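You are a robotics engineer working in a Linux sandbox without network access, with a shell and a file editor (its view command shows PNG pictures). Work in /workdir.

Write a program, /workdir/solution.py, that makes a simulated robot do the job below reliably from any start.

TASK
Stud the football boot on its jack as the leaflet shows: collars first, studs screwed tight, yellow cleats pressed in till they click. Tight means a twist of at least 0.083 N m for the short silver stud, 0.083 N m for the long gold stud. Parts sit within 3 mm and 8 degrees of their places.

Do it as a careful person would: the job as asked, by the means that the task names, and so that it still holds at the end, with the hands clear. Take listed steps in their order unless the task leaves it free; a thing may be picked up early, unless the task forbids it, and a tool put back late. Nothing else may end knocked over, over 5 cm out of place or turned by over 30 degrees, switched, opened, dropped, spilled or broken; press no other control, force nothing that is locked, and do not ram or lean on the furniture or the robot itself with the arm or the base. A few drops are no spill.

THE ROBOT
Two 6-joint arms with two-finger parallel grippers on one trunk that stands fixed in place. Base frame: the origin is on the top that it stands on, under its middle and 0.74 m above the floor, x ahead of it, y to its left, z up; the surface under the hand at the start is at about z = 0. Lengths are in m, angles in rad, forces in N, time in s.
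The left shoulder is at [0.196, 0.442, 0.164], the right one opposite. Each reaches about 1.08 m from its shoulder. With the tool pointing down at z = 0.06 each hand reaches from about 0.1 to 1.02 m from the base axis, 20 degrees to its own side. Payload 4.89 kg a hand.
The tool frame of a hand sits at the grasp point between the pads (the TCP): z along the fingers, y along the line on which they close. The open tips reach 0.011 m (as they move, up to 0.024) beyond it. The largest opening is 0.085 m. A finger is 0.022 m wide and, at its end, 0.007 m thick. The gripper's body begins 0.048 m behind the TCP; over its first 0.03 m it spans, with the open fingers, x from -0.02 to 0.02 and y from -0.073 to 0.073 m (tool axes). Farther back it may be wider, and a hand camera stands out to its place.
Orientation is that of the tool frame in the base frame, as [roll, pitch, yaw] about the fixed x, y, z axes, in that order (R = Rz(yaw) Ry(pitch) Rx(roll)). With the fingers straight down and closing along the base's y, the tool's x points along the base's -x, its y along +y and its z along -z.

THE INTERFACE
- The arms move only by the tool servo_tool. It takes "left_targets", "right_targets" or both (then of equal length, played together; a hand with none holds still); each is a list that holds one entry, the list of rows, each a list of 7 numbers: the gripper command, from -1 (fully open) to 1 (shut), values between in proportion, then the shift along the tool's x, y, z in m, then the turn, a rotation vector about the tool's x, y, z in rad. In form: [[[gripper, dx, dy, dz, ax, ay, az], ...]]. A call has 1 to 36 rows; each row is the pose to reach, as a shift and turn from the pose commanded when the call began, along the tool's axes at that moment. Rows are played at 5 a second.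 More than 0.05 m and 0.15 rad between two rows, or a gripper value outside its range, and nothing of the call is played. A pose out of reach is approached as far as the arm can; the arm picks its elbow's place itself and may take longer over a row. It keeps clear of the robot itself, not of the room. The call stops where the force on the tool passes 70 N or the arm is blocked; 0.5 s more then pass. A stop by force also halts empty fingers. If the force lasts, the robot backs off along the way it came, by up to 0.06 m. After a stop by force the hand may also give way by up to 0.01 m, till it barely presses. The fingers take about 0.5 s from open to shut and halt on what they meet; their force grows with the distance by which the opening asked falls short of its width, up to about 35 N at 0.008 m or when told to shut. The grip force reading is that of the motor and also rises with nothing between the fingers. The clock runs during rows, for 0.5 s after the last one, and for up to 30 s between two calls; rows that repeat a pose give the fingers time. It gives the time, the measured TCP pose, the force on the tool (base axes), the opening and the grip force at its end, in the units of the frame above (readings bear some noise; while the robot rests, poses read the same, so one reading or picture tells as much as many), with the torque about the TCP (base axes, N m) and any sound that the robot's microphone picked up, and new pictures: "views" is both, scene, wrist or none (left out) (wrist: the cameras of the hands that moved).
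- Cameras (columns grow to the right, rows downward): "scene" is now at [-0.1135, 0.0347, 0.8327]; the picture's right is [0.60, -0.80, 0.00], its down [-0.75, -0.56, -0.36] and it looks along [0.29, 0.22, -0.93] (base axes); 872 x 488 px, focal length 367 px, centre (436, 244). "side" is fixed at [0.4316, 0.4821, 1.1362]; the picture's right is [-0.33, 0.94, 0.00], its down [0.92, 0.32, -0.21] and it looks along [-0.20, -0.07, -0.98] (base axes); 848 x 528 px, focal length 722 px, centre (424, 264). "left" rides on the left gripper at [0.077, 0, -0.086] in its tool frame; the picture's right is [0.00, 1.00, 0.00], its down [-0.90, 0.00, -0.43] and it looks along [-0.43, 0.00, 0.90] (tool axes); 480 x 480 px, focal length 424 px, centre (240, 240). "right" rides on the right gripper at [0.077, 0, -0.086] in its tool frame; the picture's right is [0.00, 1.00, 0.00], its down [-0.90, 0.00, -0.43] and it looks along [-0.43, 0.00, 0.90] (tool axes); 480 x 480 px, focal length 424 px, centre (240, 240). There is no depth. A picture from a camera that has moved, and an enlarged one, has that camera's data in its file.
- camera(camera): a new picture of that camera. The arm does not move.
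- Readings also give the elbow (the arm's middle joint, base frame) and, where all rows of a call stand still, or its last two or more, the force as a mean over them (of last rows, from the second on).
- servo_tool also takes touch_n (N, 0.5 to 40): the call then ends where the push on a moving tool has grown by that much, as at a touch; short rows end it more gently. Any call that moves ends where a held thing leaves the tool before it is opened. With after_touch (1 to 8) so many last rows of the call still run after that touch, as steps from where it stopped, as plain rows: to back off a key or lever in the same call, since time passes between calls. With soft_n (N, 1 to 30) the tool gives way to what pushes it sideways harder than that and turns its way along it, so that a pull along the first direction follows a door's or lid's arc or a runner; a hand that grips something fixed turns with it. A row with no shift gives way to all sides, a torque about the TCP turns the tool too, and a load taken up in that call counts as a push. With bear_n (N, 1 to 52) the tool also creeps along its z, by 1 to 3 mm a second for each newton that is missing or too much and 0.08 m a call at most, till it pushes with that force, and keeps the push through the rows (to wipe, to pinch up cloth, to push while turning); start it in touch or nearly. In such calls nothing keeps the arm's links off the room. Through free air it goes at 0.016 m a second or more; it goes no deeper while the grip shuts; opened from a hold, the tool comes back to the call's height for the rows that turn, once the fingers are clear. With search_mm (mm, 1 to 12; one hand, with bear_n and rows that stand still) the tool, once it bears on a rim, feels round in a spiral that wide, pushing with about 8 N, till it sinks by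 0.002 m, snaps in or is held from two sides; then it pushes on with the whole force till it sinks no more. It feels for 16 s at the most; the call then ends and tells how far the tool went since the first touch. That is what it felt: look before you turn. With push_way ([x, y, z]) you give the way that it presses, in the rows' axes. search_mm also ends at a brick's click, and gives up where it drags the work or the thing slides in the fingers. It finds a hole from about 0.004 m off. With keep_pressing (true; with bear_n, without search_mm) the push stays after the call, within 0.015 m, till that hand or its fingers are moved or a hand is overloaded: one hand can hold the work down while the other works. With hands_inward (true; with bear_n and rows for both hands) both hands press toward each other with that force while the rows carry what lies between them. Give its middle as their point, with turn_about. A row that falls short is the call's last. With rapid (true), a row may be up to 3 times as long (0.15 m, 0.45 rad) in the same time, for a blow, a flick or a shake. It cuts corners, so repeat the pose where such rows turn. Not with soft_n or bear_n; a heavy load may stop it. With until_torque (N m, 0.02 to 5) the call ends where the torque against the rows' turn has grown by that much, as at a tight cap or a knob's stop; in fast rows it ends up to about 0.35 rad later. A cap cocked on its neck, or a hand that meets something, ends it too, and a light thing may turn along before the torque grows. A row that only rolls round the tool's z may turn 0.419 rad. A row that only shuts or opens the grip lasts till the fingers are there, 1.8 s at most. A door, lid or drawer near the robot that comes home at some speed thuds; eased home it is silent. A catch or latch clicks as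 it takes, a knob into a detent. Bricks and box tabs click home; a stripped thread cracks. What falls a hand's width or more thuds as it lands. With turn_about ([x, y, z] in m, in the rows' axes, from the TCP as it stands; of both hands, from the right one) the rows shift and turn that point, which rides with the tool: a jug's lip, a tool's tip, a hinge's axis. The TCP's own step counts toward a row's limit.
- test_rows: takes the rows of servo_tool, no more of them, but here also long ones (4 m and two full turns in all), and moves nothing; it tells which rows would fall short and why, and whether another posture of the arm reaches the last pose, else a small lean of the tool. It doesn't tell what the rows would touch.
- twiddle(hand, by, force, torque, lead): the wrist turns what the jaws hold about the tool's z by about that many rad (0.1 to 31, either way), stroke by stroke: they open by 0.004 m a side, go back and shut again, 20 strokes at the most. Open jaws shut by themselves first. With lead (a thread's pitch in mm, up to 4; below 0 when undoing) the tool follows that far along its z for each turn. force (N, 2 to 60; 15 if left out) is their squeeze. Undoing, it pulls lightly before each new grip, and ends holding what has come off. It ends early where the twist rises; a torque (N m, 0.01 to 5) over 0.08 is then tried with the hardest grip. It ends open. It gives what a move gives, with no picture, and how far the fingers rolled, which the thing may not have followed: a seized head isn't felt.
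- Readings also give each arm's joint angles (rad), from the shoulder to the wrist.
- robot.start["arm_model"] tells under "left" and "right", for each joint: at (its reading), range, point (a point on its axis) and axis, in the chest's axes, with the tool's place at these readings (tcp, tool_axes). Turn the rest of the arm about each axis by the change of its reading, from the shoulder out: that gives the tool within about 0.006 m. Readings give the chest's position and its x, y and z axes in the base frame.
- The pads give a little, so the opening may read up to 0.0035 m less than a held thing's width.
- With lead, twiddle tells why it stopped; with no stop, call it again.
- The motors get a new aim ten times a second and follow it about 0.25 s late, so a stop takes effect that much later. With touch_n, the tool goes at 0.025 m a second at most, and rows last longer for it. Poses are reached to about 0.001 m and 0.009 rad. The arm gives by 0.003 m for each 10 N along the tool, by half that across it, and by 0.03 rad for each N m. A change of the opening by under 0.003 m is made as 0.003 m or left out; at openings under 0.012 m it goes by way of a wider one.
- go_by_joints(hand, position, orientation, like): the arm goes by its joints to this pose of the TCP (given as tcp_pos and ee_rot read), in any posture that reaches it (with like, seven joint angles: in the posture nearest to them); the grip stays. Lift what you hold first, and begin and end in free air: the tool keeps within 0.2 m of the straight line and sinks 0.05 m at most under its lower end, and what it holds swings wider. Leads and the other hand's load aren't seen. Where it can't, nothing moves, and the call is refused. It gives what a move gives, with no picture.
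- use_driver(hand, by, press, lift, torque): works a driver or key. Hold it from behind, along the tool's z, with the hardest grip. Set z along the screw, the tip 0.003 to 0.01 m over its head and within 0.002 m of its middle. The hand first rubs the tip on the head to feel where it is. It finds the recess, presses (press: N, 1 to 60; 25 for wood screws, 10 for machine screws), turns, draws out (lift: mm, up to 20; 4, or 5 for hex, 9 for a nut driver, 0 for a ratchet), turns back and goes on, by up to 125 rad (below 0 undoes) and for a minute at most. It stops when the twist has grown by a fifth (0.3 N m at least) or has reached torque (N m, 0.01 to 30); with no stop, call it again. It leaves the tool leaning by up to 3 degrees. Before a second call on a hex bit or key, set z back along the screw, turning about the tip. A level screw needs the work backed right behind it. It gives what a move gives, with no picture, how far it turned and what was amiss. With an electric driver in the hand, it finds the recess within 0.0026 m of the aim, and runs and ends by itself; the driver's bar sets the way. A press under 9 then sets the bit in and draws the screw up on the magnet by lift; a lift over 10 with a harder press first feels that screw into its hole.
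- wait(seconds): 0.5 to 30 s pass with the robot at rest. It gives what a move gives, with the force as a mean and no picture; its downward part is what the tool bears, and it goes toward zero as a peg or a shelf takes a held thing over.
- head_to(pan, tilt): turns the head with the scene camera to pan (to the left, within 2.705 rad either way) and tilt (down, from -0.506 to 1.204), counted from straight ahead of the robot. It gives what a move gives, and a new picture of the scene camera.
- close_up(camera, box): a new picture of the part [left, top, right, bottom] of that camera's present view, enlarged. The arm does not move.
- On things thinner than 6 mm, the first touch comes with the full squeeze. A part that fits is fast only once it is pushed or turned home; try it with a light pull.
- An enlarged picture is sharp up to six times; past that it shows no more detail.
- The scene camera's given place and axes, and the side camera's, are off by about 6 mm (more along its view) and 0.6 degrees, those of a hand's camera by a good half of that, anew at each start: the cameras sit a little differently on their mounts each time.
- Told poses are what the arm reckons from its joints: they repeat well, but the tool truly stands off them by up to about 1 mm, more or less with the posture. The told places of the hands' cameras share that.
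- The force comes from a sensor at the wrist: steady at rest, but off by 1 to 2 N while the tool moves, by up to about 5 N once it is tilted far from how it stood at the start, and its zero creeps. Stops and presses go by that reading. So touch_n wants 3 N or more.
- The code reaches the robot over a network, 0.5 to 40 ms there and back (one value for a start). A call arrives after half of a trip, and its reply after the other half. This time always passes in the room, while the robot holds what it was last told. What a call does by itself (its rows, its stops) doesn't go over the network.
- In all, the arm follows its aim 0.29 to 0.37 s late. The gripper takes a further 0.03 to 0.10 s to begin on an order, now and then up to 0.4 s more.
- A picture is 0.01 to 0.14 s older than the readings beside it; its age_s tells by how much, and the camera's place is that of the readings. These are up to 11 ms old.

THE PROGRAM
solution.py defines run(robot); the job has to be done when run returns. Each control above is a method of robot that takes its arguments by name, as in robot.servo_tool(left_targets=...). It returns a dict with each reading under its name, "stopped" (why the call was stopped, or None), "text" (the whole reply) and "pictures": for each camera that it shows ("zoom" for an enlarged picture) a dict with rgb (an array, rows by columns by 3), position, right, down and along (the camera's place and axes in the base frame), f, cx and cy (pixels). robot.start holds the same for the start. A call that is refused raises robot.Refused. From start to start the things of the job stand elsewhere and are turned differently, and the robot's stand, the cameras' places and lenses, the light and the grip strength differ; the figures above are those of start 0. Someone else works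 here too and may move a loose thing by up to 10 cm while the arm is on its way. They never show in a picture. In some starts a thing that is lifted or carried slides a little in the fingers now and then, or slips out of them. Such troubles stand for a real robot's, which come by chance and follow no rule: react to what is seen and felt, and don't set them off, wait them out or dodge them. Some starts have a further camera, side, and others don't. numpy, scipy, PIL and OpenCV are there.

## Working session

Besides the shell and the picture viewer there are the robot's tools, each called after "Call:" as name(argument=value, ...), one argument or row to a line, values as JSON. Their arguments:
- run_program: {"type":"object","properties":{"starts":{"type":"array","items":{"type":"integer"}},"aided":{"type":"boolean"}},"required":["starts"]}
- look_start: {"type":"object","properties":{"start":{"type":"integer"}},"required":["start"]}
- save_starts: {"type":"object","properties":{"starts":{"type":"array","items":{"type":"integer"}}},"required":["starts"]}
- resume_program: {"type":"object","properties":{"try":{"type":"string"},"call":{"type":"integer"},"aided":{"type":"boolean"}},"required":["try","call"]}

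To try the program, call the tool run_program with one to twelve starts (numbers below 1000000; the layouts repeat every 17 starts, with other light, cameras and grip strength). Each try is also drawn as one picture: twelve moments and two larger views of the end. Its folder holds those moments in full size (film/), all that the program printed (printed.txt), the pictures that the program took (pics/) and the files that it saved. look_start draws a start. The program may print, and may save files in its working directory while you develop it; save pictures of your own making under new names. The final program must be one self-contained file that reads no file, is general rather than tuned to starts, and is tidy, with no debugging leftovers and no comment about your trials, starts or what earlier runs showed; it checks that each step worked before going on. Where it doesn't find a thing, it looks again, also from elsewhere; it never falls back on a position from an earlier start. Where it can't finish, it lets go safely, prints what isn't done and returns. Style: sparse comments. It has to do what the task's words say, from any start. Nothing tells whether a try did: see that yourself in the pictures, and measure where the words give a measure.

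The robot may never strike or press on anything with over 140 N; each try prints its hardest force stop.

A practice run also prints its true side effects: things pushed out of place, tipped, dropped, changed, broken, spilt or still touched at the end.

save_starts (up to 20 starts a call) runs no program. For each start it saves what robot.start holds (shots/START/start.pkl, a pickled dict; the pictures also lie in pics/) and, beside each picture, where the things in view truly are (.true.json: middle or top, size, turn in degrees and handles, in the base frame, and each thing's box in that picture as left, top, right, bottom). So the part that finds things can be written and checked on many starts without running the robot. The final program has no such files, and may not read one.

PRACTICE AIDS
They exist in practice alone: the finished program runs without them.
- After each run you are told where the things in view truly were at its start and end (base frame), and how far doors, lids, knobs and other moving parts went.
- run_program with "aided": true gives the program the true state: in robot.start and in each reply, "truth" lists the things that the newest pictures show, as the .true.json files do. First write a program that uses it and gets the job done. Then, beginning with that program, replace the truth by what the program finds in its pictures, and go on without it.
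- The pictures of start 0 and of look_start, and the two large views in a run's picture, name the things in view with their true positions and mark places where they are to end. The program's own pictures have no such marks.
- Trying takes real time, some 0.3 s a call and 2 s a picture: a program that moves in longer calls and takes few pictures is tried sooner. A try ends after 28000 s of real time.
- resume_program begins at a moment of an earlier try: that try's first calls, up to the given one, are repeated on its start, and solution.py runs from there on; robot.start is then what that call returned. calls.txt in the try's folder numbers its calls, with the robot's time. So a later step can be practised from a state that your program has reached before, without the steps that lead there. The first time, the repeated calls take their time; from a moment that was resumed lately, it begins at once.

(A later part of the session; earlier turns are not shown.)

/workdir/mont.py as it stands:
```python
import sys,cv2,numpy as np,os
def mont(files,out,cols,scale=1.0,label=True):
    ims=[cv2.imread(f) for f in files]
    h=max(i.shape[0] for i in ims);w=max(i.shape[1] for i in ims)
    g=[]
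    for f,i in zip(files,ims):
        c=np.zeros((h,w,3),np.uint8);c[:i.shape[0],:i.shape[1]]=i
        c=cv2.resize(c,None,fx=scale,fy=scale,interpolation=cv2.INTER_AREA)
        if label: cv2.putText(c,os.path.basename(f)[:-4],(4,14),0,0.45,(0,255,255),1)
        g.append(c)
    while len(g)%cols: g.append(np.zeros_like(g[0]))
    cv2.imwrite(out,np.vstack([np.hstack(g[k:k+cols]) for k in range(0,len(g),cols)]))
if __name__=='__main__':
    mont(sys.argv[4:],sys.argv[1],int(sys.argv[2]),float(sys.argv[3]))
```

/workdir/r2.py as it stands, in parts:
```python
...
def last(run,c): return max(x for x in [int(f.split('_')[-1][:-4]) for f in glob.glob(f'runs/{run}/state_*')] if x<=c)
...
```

Call:
run_program(
  starts=[161,162,163,164,165,166],
)

```text
start 161: the program ran to its end; ended at 2559 s after 1699 calls; force stops 0; side effects: none; picture: runs/060_start161/film.png
truly, at the start (base frame, m): red stud collar middle [0.332, 0.354, 0.016], turned -95.0 degrees; red stud collar middle [0.335, 0.39, 0.02], turned -90.0 degrees; red stud collar middle [0.348, 0.442, 0.016], turned -90.0 degrees; red stud collar middle [0.395, 0.34, 0.02], turned -90.0 degrees; red stud collar middle [0.376, 0.383, 0.012], turned -73.0 degrees; red stud collar middle [0.395, 0.44, 0.02], turned -90.0 degrees; short silver stud middle [0.209, 0.091, 0.006], turned 10.0 degrees; short silver stud middle [0.283, -0.237, 0.006], turned -43.0 degrees; short silver stud middle [0.275, -0.195, 0.006], turned 87.0 degrees; short silver stud middle [0.355, -0.189, 0.006], turned -107.0 degrees; long gold stud middle [0.223, -0.173, 0.006], turned 8.0 degrees; long gold stud middle [0.511, -0.194, 0.006], turned 165.0 degrees; yellow cleat middle [0.542, -0.016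, 0.004], turned 115.0 degrees; yellow cleat middle [0.619, -0.067, 0.004], turned 152.0 degrees; leaflet middle [0.586, 0.238, 0.133], turned -97.0 degrees
truly, at the end (base frame, m): red stud collar middle [0.385, 0.074, 0.122], turned -91.0 degrees; red stud collar middle [0.379, 0.124, 0.122], turned -67.0 degrees; red stud collar middle [0.431, 0.124, 0.122], turned -10.0 degrees; red stud collar middle [0.388, 0.234, 0.122], turned -142.0 degrees; red stud collar middle [0.429, 0.074, 0.122], turned 172.0 degrees; red stud collar middle [0.421, 0.234, 0.122], turned -114.0 degrees; short silver stud middle [0.431, 0.124, 0.125], turned 170.0 degrees; short silver stud middle [0.429, 0.074, 0.125], turned -74.0 degrees; short silver stud middle [0.386, 0.074, 0.125], turned -171.0 degrees; short silver stud middle [0.379, 0.124, 0.125], turned 138.0 degrees; long gold stud middle [0.388, 0.234, 0.128], turned 137.0 degrees; long gold stud middle [0.422, 0.234, 0.128], turned -101.0 degrees; yellow cleat middle [0.409, 0.044, 0.121], turned -91.0 degrees; yellow cleat middle [0.406, 0.099, 0.121], turned -90.0 degrees
The boot is studded.

start 162: the program ran to its end; ended at 2382 s after 1419 calls; force stops 0; side effects: none; picture: runs/060_start162/film.png
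truly, at the start (base frame, m): red stud collar middle [0.355, 0.395, 0.012], turned -85.0 degrees; red stud collar middle [0.335, 0.44, 0.02], turned -90.0 degrees; red stud collar middle [0.353, 0.48, 0.012], turned -86.0 degrees; red stud collar middle [0.395, 0.39, 0.02], turned -90.0 degrees; red stud collar middle [0.399, 0.453, 0.016], turned -90.0 degrees; red stud collar middle [0.395, 0.49, 0.02], turned -90.0 degrees; short silver stud middle [0.34, 0.17, 0.006], turned 163.0 degrees; short silver stud middle [0.205, -0.118, 0.006], turned 141.0 degrees; short silver stud middle [0.57, -0.094, 0.006], turned 176.0 degrees; short silver stud middle [0.209, -0.005, 0.006], turned 76.0 degrees; long gold stud middle [0.507, -0.156, 0.006], turned 1.0 degrees; long gold stud middle [0.466, 0.098, 0.006], turned -119.0 degrees; yellow cleat middle [0.512, -0.106, 0.004], turned -35.0 degrees; yellow cleat middle [0.503, -0.055, 0.004], turned 25.0 degrees; leaflet middle [0.621, 0.192, 0.133], turned -94.0 degrees; small brush wheel middle [0.395, -0.255, 0.017], turned -90.0 degrees
truly, at the end (base frame, m): red stud collar middle [0.386, 0.124, 0.122], turned -15.0 degrees; red stud collar middle [0.431, 0.174, 0.122], turned 114.0 degrees; red stud collar middle [0.428, 0.124, 0.122], turned 56.0 degrees; red stud collar middle [0.389, 0.284, 0.122], turned -141.0 degrees; red stud collar middle [0.38, 0.174, 0.122], turned -83.0 degrees; red stud collar middle [0.422, 0.284, 0.122], turned -147.0 degrees; short silver stud middle [0.431, 0.174, 0.125], turned -130.0 degrees; short silver stud middle [0.379, 0.174, 0.125], turned 154.0 degrees; short silver stud middle [0.429, 0.124, 0.125], turned 169.0 degrees; short silver stud middle [0.386, 0.124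, 0.125], turned 107.0 degrees; long gold stud middle [0.422, 0.284, 0.128], turned 17.0 degrees; long gold stud middle [0.388, 0.284, 0.128], turned 18.0 degrees; yellow cleat middle [0.406, 0.149, 0.121], turned -89.0 degrees; yellow cleat middle [0.409, 0.094, 0.121], turned 91.0 degrees
Held up: stopped in row 3 (left hand): the held thing left the tool; the commanded pose is now the measured one
The boot is studded.

start 163: the program ran to its end; ended at 2297 s after 1309 calls; force stops 0; side effects: none; picture: runs/060_start163/film.png
truly, at the start (base frame, m): red stud collar middle [0.335, 0.49, 0.02], turned -90.0 degrees; red stud collar middle [0.349, 0.541, 0.016], turned -88.0 degrees; red stud collar middle [0.352, 0.585, 0.012], turned -91.0 degrees; red stud collar middle [0.397, 0.503, 0.016], turned -85.0 degrees; red stud collar middle [0.395, 0.538, 0.02], turned -88.0 degrees; red stud collar middle [0.393, 0.577, 0.016], turned -94.0 degrees; short silver stud middle [0.273, 0.409, 0.006], turned 66.0 degrees; short silver stud middle [0.632, 0.055, 0.006], turned -31.0 degrees; short silver stud middle [0.469, -0.064, 0.006], turned -113.0 degrees; short silver stud middle [0.281, 0.258, 0.006], turned -120.0 degrees; long gold stud middle [0.386, -0.072, 0.006], turned -139.0 degrees; long gold stud middle [0.597, 0.003, 0.006], turned -36.0 degrees; yellow cleat middle [0.578, 0.101, 0.004], turned 150.0 degrees; yellow cleat middle [0.455, 0.035, 0.019], turned -90.0 degrees; small brush wheel middle [0.395, -0.155, 0.017], turned -90.0 degrees; steel flange middle [0.275, -0.18, 0.004], turned -90.0 degrees
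truly, at the end (base frame, m): red stud collar middle [0.388, 0.384, 0.122], turned -126.0 degrees; red stud collar middle [0.431, 0.274, 0.122], turned -14.0 degrees; red stud collar middle [0.385, 0.225, 0.122], turned 20.0 degrees; red stud collar middle [0.379, 0.274, 0.122], turned -82.0 degrees; red stud collar middle [0.421, 0.384, 0.122], turned -37.0 degrees; red stud collar middle [0.428, 0.224, 0.122], turned -99.0 degrees; short silver stud middle [0.429, 0.224, 0.125], turned 114.0 degrees; short silver stud middle [0.379, 0.274, 0.125], turned -142.0 degrees; short silver stud middle [0.431, 0.274, 0.125], turned -126.0 degrees; short silver stud middle [0.386, 0.224, 0.125], turned 173.0 degrees; long gold stud middle [0.388, 0.384, 0.128], turned 128.0 degrees; long gold stud middle [0.422, 0.384, 0.128], turned 63.0 degrees; yellow cleat middle [0.409, 0.194, 0.121], turned 91.0 degrees; yellow cleat middle [0.406, 0.249, 0.121], turned -90.0 degrees
The boot is studded.

start 164: the program ran to its end; ended at 2357 s after 1419 calls; force stops 0; side effects: none; picture: runs/060_start164/film.png
truly, at the start (base frame, m): red stud collar middle [0.339, 0.505, 0.015], turned -89.0 degrees; red stud collar middle [0.335, 0.54, 0.02], turned -90.0 degrees; red stud collar middle [0.335, 0.59, 0.02], turned -90.0 degrees; red stud collar middle [0.383, 0.504, 0.012], turned -81.0 degrees; red stud collar middle [0.395, 0.54, 0.02], turned -90.0 degrees; red stud collar middle [0.38, 0.579, 0.012], turned -95.0 degrees; short silver stud middle [0.288, -0.075, 0.006], turned -146.0 degrees; short silver stud middle [0.501, 0.265, 0.006], turned -65.0 degrees; short silver stud middle [0.161, 0.181, 0.006], turned -4.0 degrees;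 short silver stud middle [0.294, 0.343, 0.006], turned -19.0 degrees; long gold stud middle [0.583, 0.019, 0.006], turned 147.0 degrees; long gold stud middle [0.207, 0.065, 0.006], turned 88.0 degrees; yellow cleat middle [0.595, 0.089, 0.004], turned 57.0 degrees; yellow cleat middle [0.505, 0.081, 0.004], turned -49.0 degrees; small brush wheel middle [0.395, -0.155, 0.017], turned -90.0 degrees
truly, at the end (base frame, m): red stud collar middle [0.431, 0.274, 0.122], turned -87.0 degrees; red stud collar middle [0.379, 0.274, 0.122], turned -85.0 degrees; red stud collar middle [0.388, 0.384, 0.122], turned -126.0 degrees; red stud collar middle [0.386, 0.224, 0.122], turned -119.0 degrees; red stud collar middle [0.422, 0.384, 0.122], turned -179.0 degrees; red stud collar middle [0.428, 0.224, 0.122], turned 136.0 degrees; short silver stud middle [0.429, 0.224, 0.125], turned 97.0 degrees; short silver stud middle [0.431, 0.274, 0.125], turned 111.0 degrees; short silver stud middle [0.386, 0.224, 0.125], turned 113.0 degrees; short silver stud middle [0.379, 0.274, 0.125], turned 52.0 degrees; long gold stud middle [0.422, 0.384, 0.128], turned 5.0 degrees; long gold stud middle [0.388, 0.384, 0.128], turned 126.0 degrees; yellow cleat middle [0.406, 0.249, 0.121], turned -90.0 degrees; yellow cleat middle [0.409, 0.194, 0.121], turned 90.0 degrees
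Held up: stopped in row 4 (left hand): the held thing left the tool; the commanded pose is now the measured one
The boot is studded.

start 165: the program ran to its end; ended at 2273 s after 1336 calls; force stops 0; side effects: none; picture: runs/060_start165/film.png
truly, at the start (base frame, m): red stud collar middle [0.235, 0.34, 0.02], turned -90.0 degrees; red stud collar middle [0.234, 0.391, 0.02], turned -89.0 degrees; red stud collar middle [0.235, 0.44, 0.02], turned -90.0 degrees; red stud collar middle [0.295, 0.34, 0.02], turned -90.0 degrees; red stud collar middle [0.276, 0.391, 0.012], turned -87.0 degrees; red stud collar middle [0.295, 0.44, 0.02], turned -90.0 degrees; short silver stud middle [0.394, 0.182, 0.006], turned -113.0 degrees; short silver stud middle [0.043, -0.095, 0.006], turned -16.0 degrees; short silver stud middle [0.443, -0.17, 0.006], turned 12.0 degrees; short silver stud middle [0.09, -0.201, 0.006], turned 67.0 degrees; long gold stud middle [0.519, -0.093, 0.006], turned -85.0 degrees; long gold stud middle [0.377, 0.095, 0.006], turned -173.0 degrees; yellow cleat middle [0.451, -0.122, 0.004], turned 131.0 degrees; yellow cleat middle [0.374, 0.037, 0.004], turned 29.0 degrees; leaflet middle [0.531, 0.152, 0.133], turned -89.0 degrees
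truly, at the end (base frame, m): red stud collar middle [0.331, 0.124, 0.122], turned 10.0 degrees; red stud collar middle [0.286, 0.074, 0.122], turned -145.0 degrees; red stud collar middle [0.279, 0.124, 0.122], turned -24.0 degrees; red stud collar middle [0.322, 0.234, 0.122], turned 138.0 degrees; red stud collar middle [0.329, 0.074, 0.122], turned 160.0 degrees; red stud collar middle [0.288, 0.234, 0.122], turned -96.0 degrees; short silver stud middle [0.331, 0.124, 0.125], turned 22.0 degrees; short silver stud middle [0.329, 0.074, 0.125], turned 168.0 degrees; short silver stud middle [0.279, 0.124, 0.125], turned -73.0 degrees; short silver stud middle [0.286, 0.074, 0.125], turned 108.0 degrees; long gold stud middle [0.288, 0.234, 0.128], turned 83.0 degrees; long gold stud middle [0.322, 0.234, 0.128], turned 17.0 degrees; yellow cleat middle [0.306, 0.099, 0.121], turned -90.0 degrees; yellow cleat middle [0.309, 0.044, 0.121], turned -90.0 degrees
The boot is studded.

start 166: the program ran to its end; ended at 2184 s after 1307 calls; force stops 0; side effects: none; picture: runs/060_start166/film.png
truly, at the start (base frame, m): red stud collar middle [0.337, 0.304, 0.016], turned -93.0 degrees; red stud collar middle [0.335, 0.34, 0.02], turned -90.0 degrees; red stud collar middle [0.35, 0.392, 0.016], turned -84.0 degrees; red stud collar middle [0.378, 0.291, 0.012], turned -93.0 degrees; red stud collar middle [0.382, 0.341, 0.016], turned -98.0 degrees; red stud collar middle [0.395, 0.39, 0.02], turned -90.0 degrees; short silver stud middle [0.274, -0.182, 0.006], turned 167.0 degrees; short silver stud middle [0.261, 0.077, 0.006], turned -151.0 degrees; short silver stud middle [0.282, 0.123, 0.006], turned 129.0 degrees;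 short silver stud middle [0.395, -0.27, 0.006], turned -53.0 degrees; long gold stud middle [0.349, 0.03, 0.006], turned 26.0 degrees; long gold stud middle [0.217, -0.231, 0.006], turned 72.0 degrees; yellow cleat middle [0.516, 0.009, 0.004], turned 36.0 degrees; yellow cleat middle [0.481, 0.065, 0.004], turned -88.0 degrees; leaflet middle [0.639, 0.1, 0.133], turned -90.0 degrees; small brush wheel middle [0.395, -0.355, 0.017], turned -90.0 degrees
truly, at the end (base frame, m): red stud collar middle [0.431, 0.074, 0.122], turned -91.0 degrees; red stud collar middle [0.379, 0.073, 0.122], turned -102.0 degrees; red stud collar middle [0.388, 0.184, 0.122], turned -103.0 degrees; red stud collar middle [0.428, 0.024, 0.122], turned 171.0 degrees; red stud collar middle [0.385, 0.024, 0.122], turned -178.0 degrees; red stud collar middle [0.422, 0.184, 0.122], turned -146.0 degrees; short silver stud middle [0.379, 0.074, 0.125], turned 49.0 degrees; short silver stud middle [0.429, 0.024, 0.125], turned 61.0 degrees; short silver stud middle [0.431, 0.074, 0.125], turned 104.0 degrees; short silver stud middle [0.386, 0.024, 0.125], turned -133.0 degrees; long gold stud middle [0.422, 0.184, 0.128], turned -163.0 degrees; long gold stud middle [0.388, 0.184, 0.128], turned -165.0 degrees; yellow cleat middle [0.409, -0.006, 0.121], turned -90.0 degrees; yellow cleat middle [0.406, 0.049, 0.121], turned 89.0 degrees
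Held up: the fingers missed a short silver stud
The boot is studded.
```

```bash
cd /workdir && cmp solution.py my/final_060.py && echo same && ls runs | tail -8
```

```text
same
058_start157
059_start155
060_start161
060_start162
060_start163
060_start164
060_start165
060_start166
```

Call:
run_program(
  starts=[167,168,169,170,171,174],
)

```text
start 167: the program ran to its end; ended at 2485 s after 1478 calls; force stops 0; side effects: none; picture: runs/061_start167/film.png
truly, at the start (base frame, m): red stud collar middle [0.235, 0.34, 0.02], turned -90.0 degrees; red stud collar middle [0.249, 0.376, 0.012], turned -86.0 degrees; red stud collar middle [0.251, 0.42, 0.012], turned -89.0 degrees; red stud collar middle [0.295, 0.34, 0.02], turned -90.0 degrees; red stud collar middle [0.295, 0.39, 0.02], turned -90.0 degrees; red stud collar middle [0.295, 0.44, 0.02], turned -90.0 degrees; short silver stud middle [0.246, 0.04, 0.006], turned -75.0 degrees; short silver stud middle [0.086, -0.193, 0.006], turned -148.0 degrees; short silver stud middle [0.568, -0.108, 0.006], turned 180.0 degrees; short silver stud middle [0.142, 0.034, 0.006], turned -162.0 degrees; long gold stud middle [0.203, 0.169, 0.006], turned -93.0 degrees; long gold stud middle [0.351, 0.042, 0.006], turned 159.0 degrees; yellow cleat middle [0.371, 0.14, 0.004], turned -165.0 degrees; yellow cleat middle [0.407, 0.013, 0.004], turned -179.0 degrees; leaflet middle [0.543, 0.151, 0.133], turned -89.0 degrees
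truly, at the end (base frame, m): red stud collar middle [0.279, 0.124, 0.122], turned -9.0 degrees; red stud collar middle [0.285, 0.074, 0.122], turned -127.0 degrees; red stud collar middle [0.328, 0.074, 0.122], turned -144.0 degrees; red stud collar middle [0.322, 0.234, 0.122], turned -129.0 degrees; red stud collar middle [0.331, 0.124, 0.122], turned -9.0 degrees; red stud collar middle [0.288, 0.234, 0.122], turned -98.0 degrees; short silver stud middle [0.286, 0.074, 0.125], turned -87.0 degrees; short silver stud middle [0.329, 0.074, 0.125], turned -51.0 degrees; short silver stud middle [0.279, 0.124, 0.125], turned -55.0 degrees; short silver stud middle [0.331, 0.124, 0.125], turned -68.0 degrees; long gold stud middle [0.322, 0.234, 0.128], turned 23.0 degrees; long gold stud middle [0.288, 0.234, 0.128], turned 23.0 degrees; yellow cleat middle [0.309, 0.044, 0.121], turned -90.0 degrees; yellow cleat middle [0.306, 0.099, 0.121], turned -89.0 degrees
The boot is studded.

start 168: the program ran to its end; ended at 2306 s after 1367 calls; force stops 0; side effects: none; picture: runs/061_start168/film.png
truly, at the start (base frame, m): red stud collar middle [0.352, 0.293, 0.012], turned -84.0 degrees; red stud collar middle [0.335, 0.34, 0.02], turned -90.0 degrees; red stud collar middle [0.348, 0.39, 0.016], turned -89.0 degrees; red stud collar middle [0.395, 0.29, 0.02], turned -90.0 degrees; red stud collar middle [0.379, 0.352, 0.012], turned -96.0 degrees; red stud collar middle [0.395, 0.39, 0.02], turned -90.0 degrees; short silver stud middle [0.263, -0.178, 0.006], turned 78.0 degrees; short silver stud middle [0.239, 0.079, 0.006], turned 27.0 degrees; short silver stud middle [0.567, -0.262, 0.006], turned 133.0 degrees; short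 silver stud middle [0.612, -0.046, 0.006], turned 16.0 degrees; long gold stud middle [0.269, -0.051, 0.006], turned -85.0 degrees; long gold stud middle [0.407, -0.251, 0.006], turned -91.0 degrees; yellow cleat middle [0.634, -0.088, 0.004], turned -47.0 degrees; yellow cleat middle [0.524, -0.058, 0.004], turned 148.0 degrees; leaflet middle [0.597, 0.225, 0.133], turned -88.0 degrees
truly, at the end (base frame, m): red stud collar middle [0.429, 0.024, 0.122], turned -14.0 degrees; red stud collar middle [0.431, 0.074, 0.122], turned -51.0 degrees; red stud collar middle [0.379, 0.074, 0.122], turned 0.0 degrees; red stud collar middle [0.388, 0.184, 0.122], turned -138.0 degrees; red stud collar middle [0.386, 0.024, 0.122], turned -153.0 degrees; red stud collar middle [0.421, 0.184, 0.122], turned -142.0 degrees; short silver stud middle [0.379, 0.074, 0.125], turned 139.0 degrees; short silver stud middle [0.386, 0.024, 0.125], turned 34.0 degrees; short silver stud middle [0.429, 0.024, 0.125], turned 21.0 degrees; short silver stud middle [0.431, 0.074, 0.125], turned -173.0 degrees; long gold stud middle [0.422, 0.184, 0.128], turned 23.0 degrees; long gold stud middle [0.388, 0.184, 0.128], turned 23.0 degrees; yellow cleat middle [0.409, -0.006, 0.121], turned -91.0 degrees; yellow cleat middle [0.406, 0.049, 0.121], turned 90.0 degrees
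The boot is studded.

start 169: the program ran to its end; ended at 2367 s after 1358 calls; force stops 0; side effects: none; picture: runs/061_start169/film.png
truly, at the start (base frame, m): red stud collar middle [0.335, 0.44, 0.02], turned -90.0 degrees; red stud collar middle [0.335, 0.49, 0.02], turned -90.0 degrees; red stud collar middle [0.351, 0.527, 0.012], turned -88.0 degrees; red stud collar middle [0.395, 0.441, 0.02], turned -86.0 degrees; red stud collar middle [0.376, 0.487, 0.012], turned -116.0 degrees; red stud collar middle [0.395, 0.54, 0.02], turned -90.0 degrees; short silver stud middle [0.429, -0.095, 0.006], turned 116.0 degrees; short silver stud middle [0.228, -0.001, 0.006], turned 82.0 degrees; short silver stud middle [0.303, -0.113, 0.006], turned 37.0 degrees; short silver stud middle [0.319, 0.213, 0.006], turned 54.0 degrees; long gold stud middle [0.183, -0.053, 0.006], turned -178.0 degrees; long gold stud middle [0.22, 0.052, 0.006], turned -54.0 degrees; yellow cleat middle [0.442, 0.126, 0.004], turned 60.0 degrees; yellow cleat middle [0.49, 0.2, 0.004], turned -166.0 degrees; leaflet middle [0.639, 0.25, 0.133], turned -90.0 degrees; small brush wheel middle [0.395, -0.205, 0.017], turned -90.0 degrees
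truly, at the end (base frame, m): red stud collar middle [0.379, 0.224, 0.122], turned -27.0 degrees; red stud collar middle [0.431, 0.224, 0.122], turned -28.0 degrees; red stud collar middle [0.429, 0.174, 0.122], turned 60.0 degrees; red stud collar middle [0.421, 0.334, 0.122], turned -144.0 degrees; red stud collar middle [0.385, 0.174, 0.122], turned 143.0 degrees; red stud collar middle [0.388, 0.334, 0.122], turned -113.0 degrees; short silver stud middle [0.386, 0.174, 0.125], turned 45.0 degrees; short silver stud middle [0.431, 0.224, 0.125], turned 105.0 degrees; short silver stud middle [0.428, 0.174, 0.125], turned -43.0 degrees; short silver stud middle [0.379, 0.224, 0.125], turned 104.0 degrees; long gold stud middle [0.422, 0.334, 0.128], turned 77.0 degrees; long gold stud middle [0.388, 0.334, 0.128], turned -104.0 degrees; yellow cleat middle [0.406, 0.199, 0.121], turned 90.0 degrees; yellow cleat middle [0.409, 0.144, 0.121], turned -91.0 degrees
Held up: the fingers met something
Held up: a red collar is not where it should be
The boot is studded.

start 170: the program ran to its end; ended at 2627 s after 1683 calls; force stops 0; side effects: none; picture: runs/061_start170/film.png
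truly, at the start (base frame, m): red stud collar middle [0.286, 0.404, 0.016], turned -81.0 degrees; red stud collar middle [0.306, 0.453, 0.012], turned -93.0 degrees; red stud collar middle [0.285, 0.49, 0.02], turned -90.0 degrees; red stud collar middle [0.345, 0.39, 0.02], turned -90.0 degrees; red stud collar middle [0.345, 0.44, 0.02], turned -90.0 degrees; red stud collar middle [0.345, 0.49, 0.02], turned -90.0 degrees; short silver stud middle [0.235, 0.091, 0.006], turned 105.0 degrees; short silver stud middle [0.136, -0.002, 0.006], turned -148.0 degrees; short silver stud middle [0.468, -0.047, 0.006], turned 132.0 degrees; short silver stud middle [0.461, 0.07, 0.006], turned -128.0 degrees; long gold stud middle [0.184, -0.067, 0.006], turned 13.0 degrees; long gold stud middle [0.269, 0.183, 0.006], turned -58.0 degrees; yellow cleat middle [0.304, 0.138, 0.004], turned -119.0 degrees; yellow cleat middle [0.418, 0.098, 0.004], turned -178.0 degrees; leaflet middle [0.589, 0.199, 0.133], turned -90.0 degrees; small brush wheel middle [0.345, -0.255, 0.017], turned -90.0 degrees
truly, at the end (base frame, m): red stud collar middle [0.335, 0.124, 0.122], turned 108.0 degrees; red stud collar middle [0.379, 0.124, 0.122], turned 122.0 degrees; red stud collar middle [0.329, 0.174, 0.122], turned -6.0 degrees; red stud collar middle [0.372, 0.284, 0.122], turned -72.0 degrees; red stud collar middle [0.381, 0.174, 0.122], turned -144.0 degrees; red stud collar middle [0.338, 0.284, 0.122], turned -101.0 degrees; short silver stud middle [0.379, 0.124, 0.125], turned -39.0 degrees; short silver stud middle [0.329, 0.174, 0.125], turned 172.0 degrees; short silver stud middle [0.336, 0.124, 0.125], turned 154.0 degrees; short silver stud middle [0.381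, 0.174, 0.125], turned 37.0 degrees; long gold stud middle [0.372, 0.284, 0.128], turned 82.0 degrees; long gold stud middle [0.338, 0.284, 0.128], turned 22.0 degrees; yellow cleat middle [0.359, 0.094, 0.121], turned -90.0 degrees; yellow cleat middle [0.356, 0.149, 0.121], turned -90.0 degrees
Held up: a long gold stud is not where it should be
The boot is studded.

start 171: the program ran to its end; ended at 2196 s after 1280 calls; force stops 0; side effects: none; picture: runs/061_start171/film.png
truly, at the start (base frame, m): red stud collar middle [0.335, 0.44, 0.02], turned -90.0 degrees; red stud collar middle [0.344, 0.475, 0.012], turned -87.0 degrees; red stud collar middle [0.335, 0.54, 0.02], turned -90.0 degrees; red stud collar middle [0.395, 0.44, 0.02], turned -90.0 degrees; red stud collar middle [0.395, 0.49, 0.02], turned -90.0 degrees; red stud collar middle [0.378, 0.538, 0.012], turned -100.0 degrees; short silver stud middle [0.249, 0.316, 0.006], turned 136.0 degrees; short silver stud middle [0.197, 0.023, 0.006], turned 56.0 degrees; short silver stud middle [0.456, -0.128, 0.006], turned -2.0 degrees; short silver stud middle [0.16, -0.037, 0.006], turned -94.0 degrees; long gold stud middle [0.272, 0.266, 0.006], turned 172.0 degrees; long gold stud middle [0.209, 0.162, 0.006], turned 48.0 degrees; yellow cleat middle [0.498, 0.207, 0.004], turned -109.0 degrees; yellow cleat middle [0.376, 0.135, 0.004], turned 146.0 degrees; leaflet middle [0.635, 0.234, 0.133], turned -90.0 degrees
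truly, at the end (base frame, m): red stud collar middle [0.379, 0.224, 0.122], turned -37.0 degrees; red stud collar middle [0.386, 0.174, 0.122], turned 85.0 degrees; red stud collar middle [0.431, 0.224, 0.122], turned 155.0 degrees; red stud collar middle [0.388, 0.334, 0.122], turned -81.0 degrees; red stud collar middle [0.422, 0.334, 0.122], turned -96.0 degrees; red stud collar middle [0.429, 0.174, 0.122], turned 162.0 degrees; short silver stud middle [0.431, 0.224, 0.125], turned 112.0 degrees; short silver stud middle [0.379, 0.224, 0.125], turned -8.0 degrees; short silver stud middle [0.386, 0.174, 0.125], turned -9.0 degrees; short silver stud middle [0.429, 0.174, 0.125], turned -38.0 degrees; long gold stud middle [0.422, 0.334, 0.128], turned 24.0 degrees; long gold stud middle [0.388, 0.334, 0.128], turned 142.0 degrees; yellow cleat middle [0.409, 0.144, 0.121], turned -90.0 degrees; yellow cleat middle [0.406, 0.199, 0.121], turned -90.0 degrees
The boot is studded.

start 174: the program ran to its end; ended at 2524 s after 1579 calls; force stops 0; side effects: none; picture: runs/061_start174/film.png
truly, at the start (base frame, m): red stud collar middle [0.335, 0.24, 0.02], turned -90.0 degrees; red stud collar middle [0.336, 0.289, 0.02], turned -86.0 degrees; red stud collar middle [0.351, 0.34, 0.015], turned -85.0 degrees; red stud collar middle [0.373, 0.247, 0.012], turned -107.0 degrees; red stud collar middle [0.395, 0.29, 0.02], turned -90.0 degrees; red stud collar middle [0.395, 0.34, 0.02], turned -90.0 degrees; short silver stud middle [0.256, -0.211, 0.006], turned 65.0 degrees; short silver stud middle [0.243, 0.053, 0.006], turned -64.0 degrees; short silver stud middle [0.308, -0.043, 0.006], turned -49.0 degrees; short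 silver stud middle [0.551, -0.177, 0.006], turned -169.0 degrees; long gold stud middle [0.19, 0.082, 0.006], turned 112.0 degrees; long gold stud middle [0.53, -0.227, 0.006], turned -8.0 degrees; yellow cleat middle [0.584, -0.267, 0.004], turned -77.0 degrees; yellow cleat middle [0.471, -0.033, 0.004], turned 162.0 degrees; leaflet middle [0.619, 0.067, 0.133], turned -91.0 degrees; small brush wheel middle [0.395, -0.405, 0.017], turned -90.0 degrees
truly, at the end (base frame, m): red stud collar middle [0.421, 0.134, 0.122], turned -100.0 degrees; red stud collar middle [0.379, 0.024, 0.122], turned -67.0 degrees; red stud collar middle [0.385, -0.026, 0.122], turned -174.0 degrees; red stud collar middle [0.428, -0.026, 0.122], turned 171.0 degrees; red stud collar middle [0.431, 0.024, 0.122], turned -9.0 degrees; red stud collar middle [0.388, 0.134, 0.122], turned -127.0 degrees; short silver stud middle [0.428, -0.026, 0.125], turned 137.0 degrees; short silver stud middle [0.379, 0.024, 0.125], turned -74.0 degrees; short silver stud middle [0.385, -0.026, 0.125], turned 123.0 degrees; short silver stud middle [0.431, 0.024, 0.125], turned -59.0 degrees; long gold stud middle [0.388, 0.134, 0.128], turned -43.0 degrees; long gold stud middle [0.422, 0.134, 0.128], turned 138.0 degrees; yellow cleat middle [0.406, -0.001, 0.121], turned -89.0 degrees; yellow cleat middle [0.409, -0.056, 0.121], turned -90.0 degrees
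Held up: the holder, the tray or the boot was not found
The boot is studded.
```

```bash
cd /workdir && cmp solution.py my/final_060.py && cmp solution.py runs/061_start174/solution.py && echo same; grep -nE "note\(|DEV|pickle|open\(|truth|traceback|start [0-9]|trial" solution.py; grep -n "#" solution.py | grep -v "# ---" ; grep -n "print(" solution.py; python3 - <<'E'
import glob,os
fs=[]
for d in sorted(glob.glob('runs/06[01]_start*')):
    z=sorted(glob.glob(d+'/pics/*_zoom.png'),key=lambda f:int(os.path.basename(f).split('_')[0]))
    fs.append(z[-1])
os.system('python3 mont.py my/last.png 6 0.44 '+' '.join(fs))
E
```

```text
same
22:# A picture that shows nothing usable ends in one of the numerical errors.
402:# Each part's frame has z up as it sits on the boot, and its origin on the face it sits on.
648:# Link, place along it and radius: seven balls for the wrist, nine for the arm and two for the shoulder.
736:# Sizes in mm, in each fixture's own frame, which lies on the bench.
745:# Sections of the boot from toe to heel: y, the sole's two edges, the lowest point.
2025:            self.lost.insert(0, self.trying[1][:3, 3])  # a part that is missing may lie in the way there
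2063:                print('Held up:', fault)
2067:        print('Not done: ' + ', '.join(undone) if undone else 'The boot is studded.')
```

View /workdir/runs/061_start174/film.png

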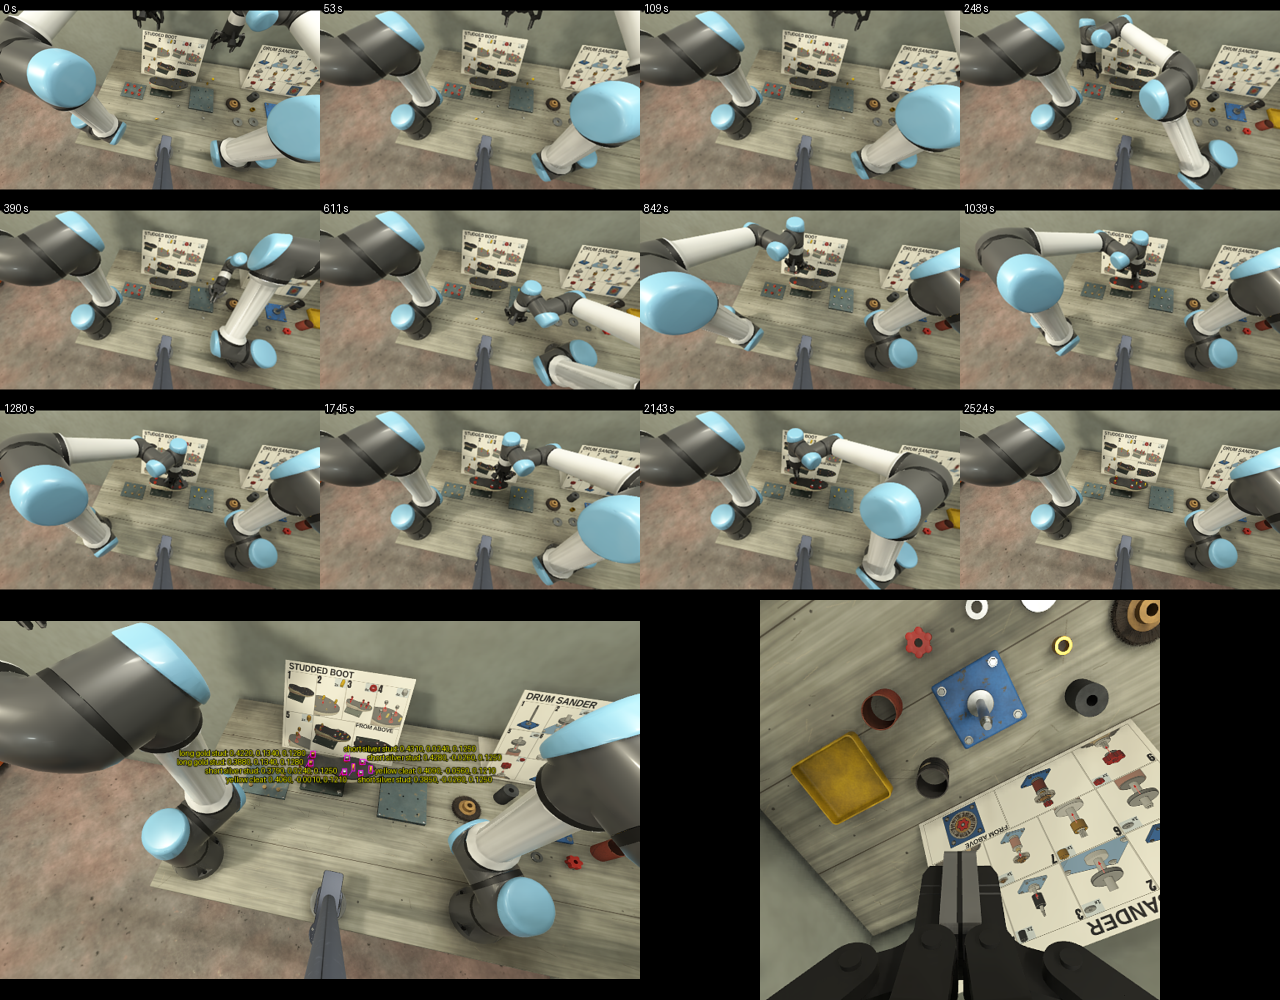

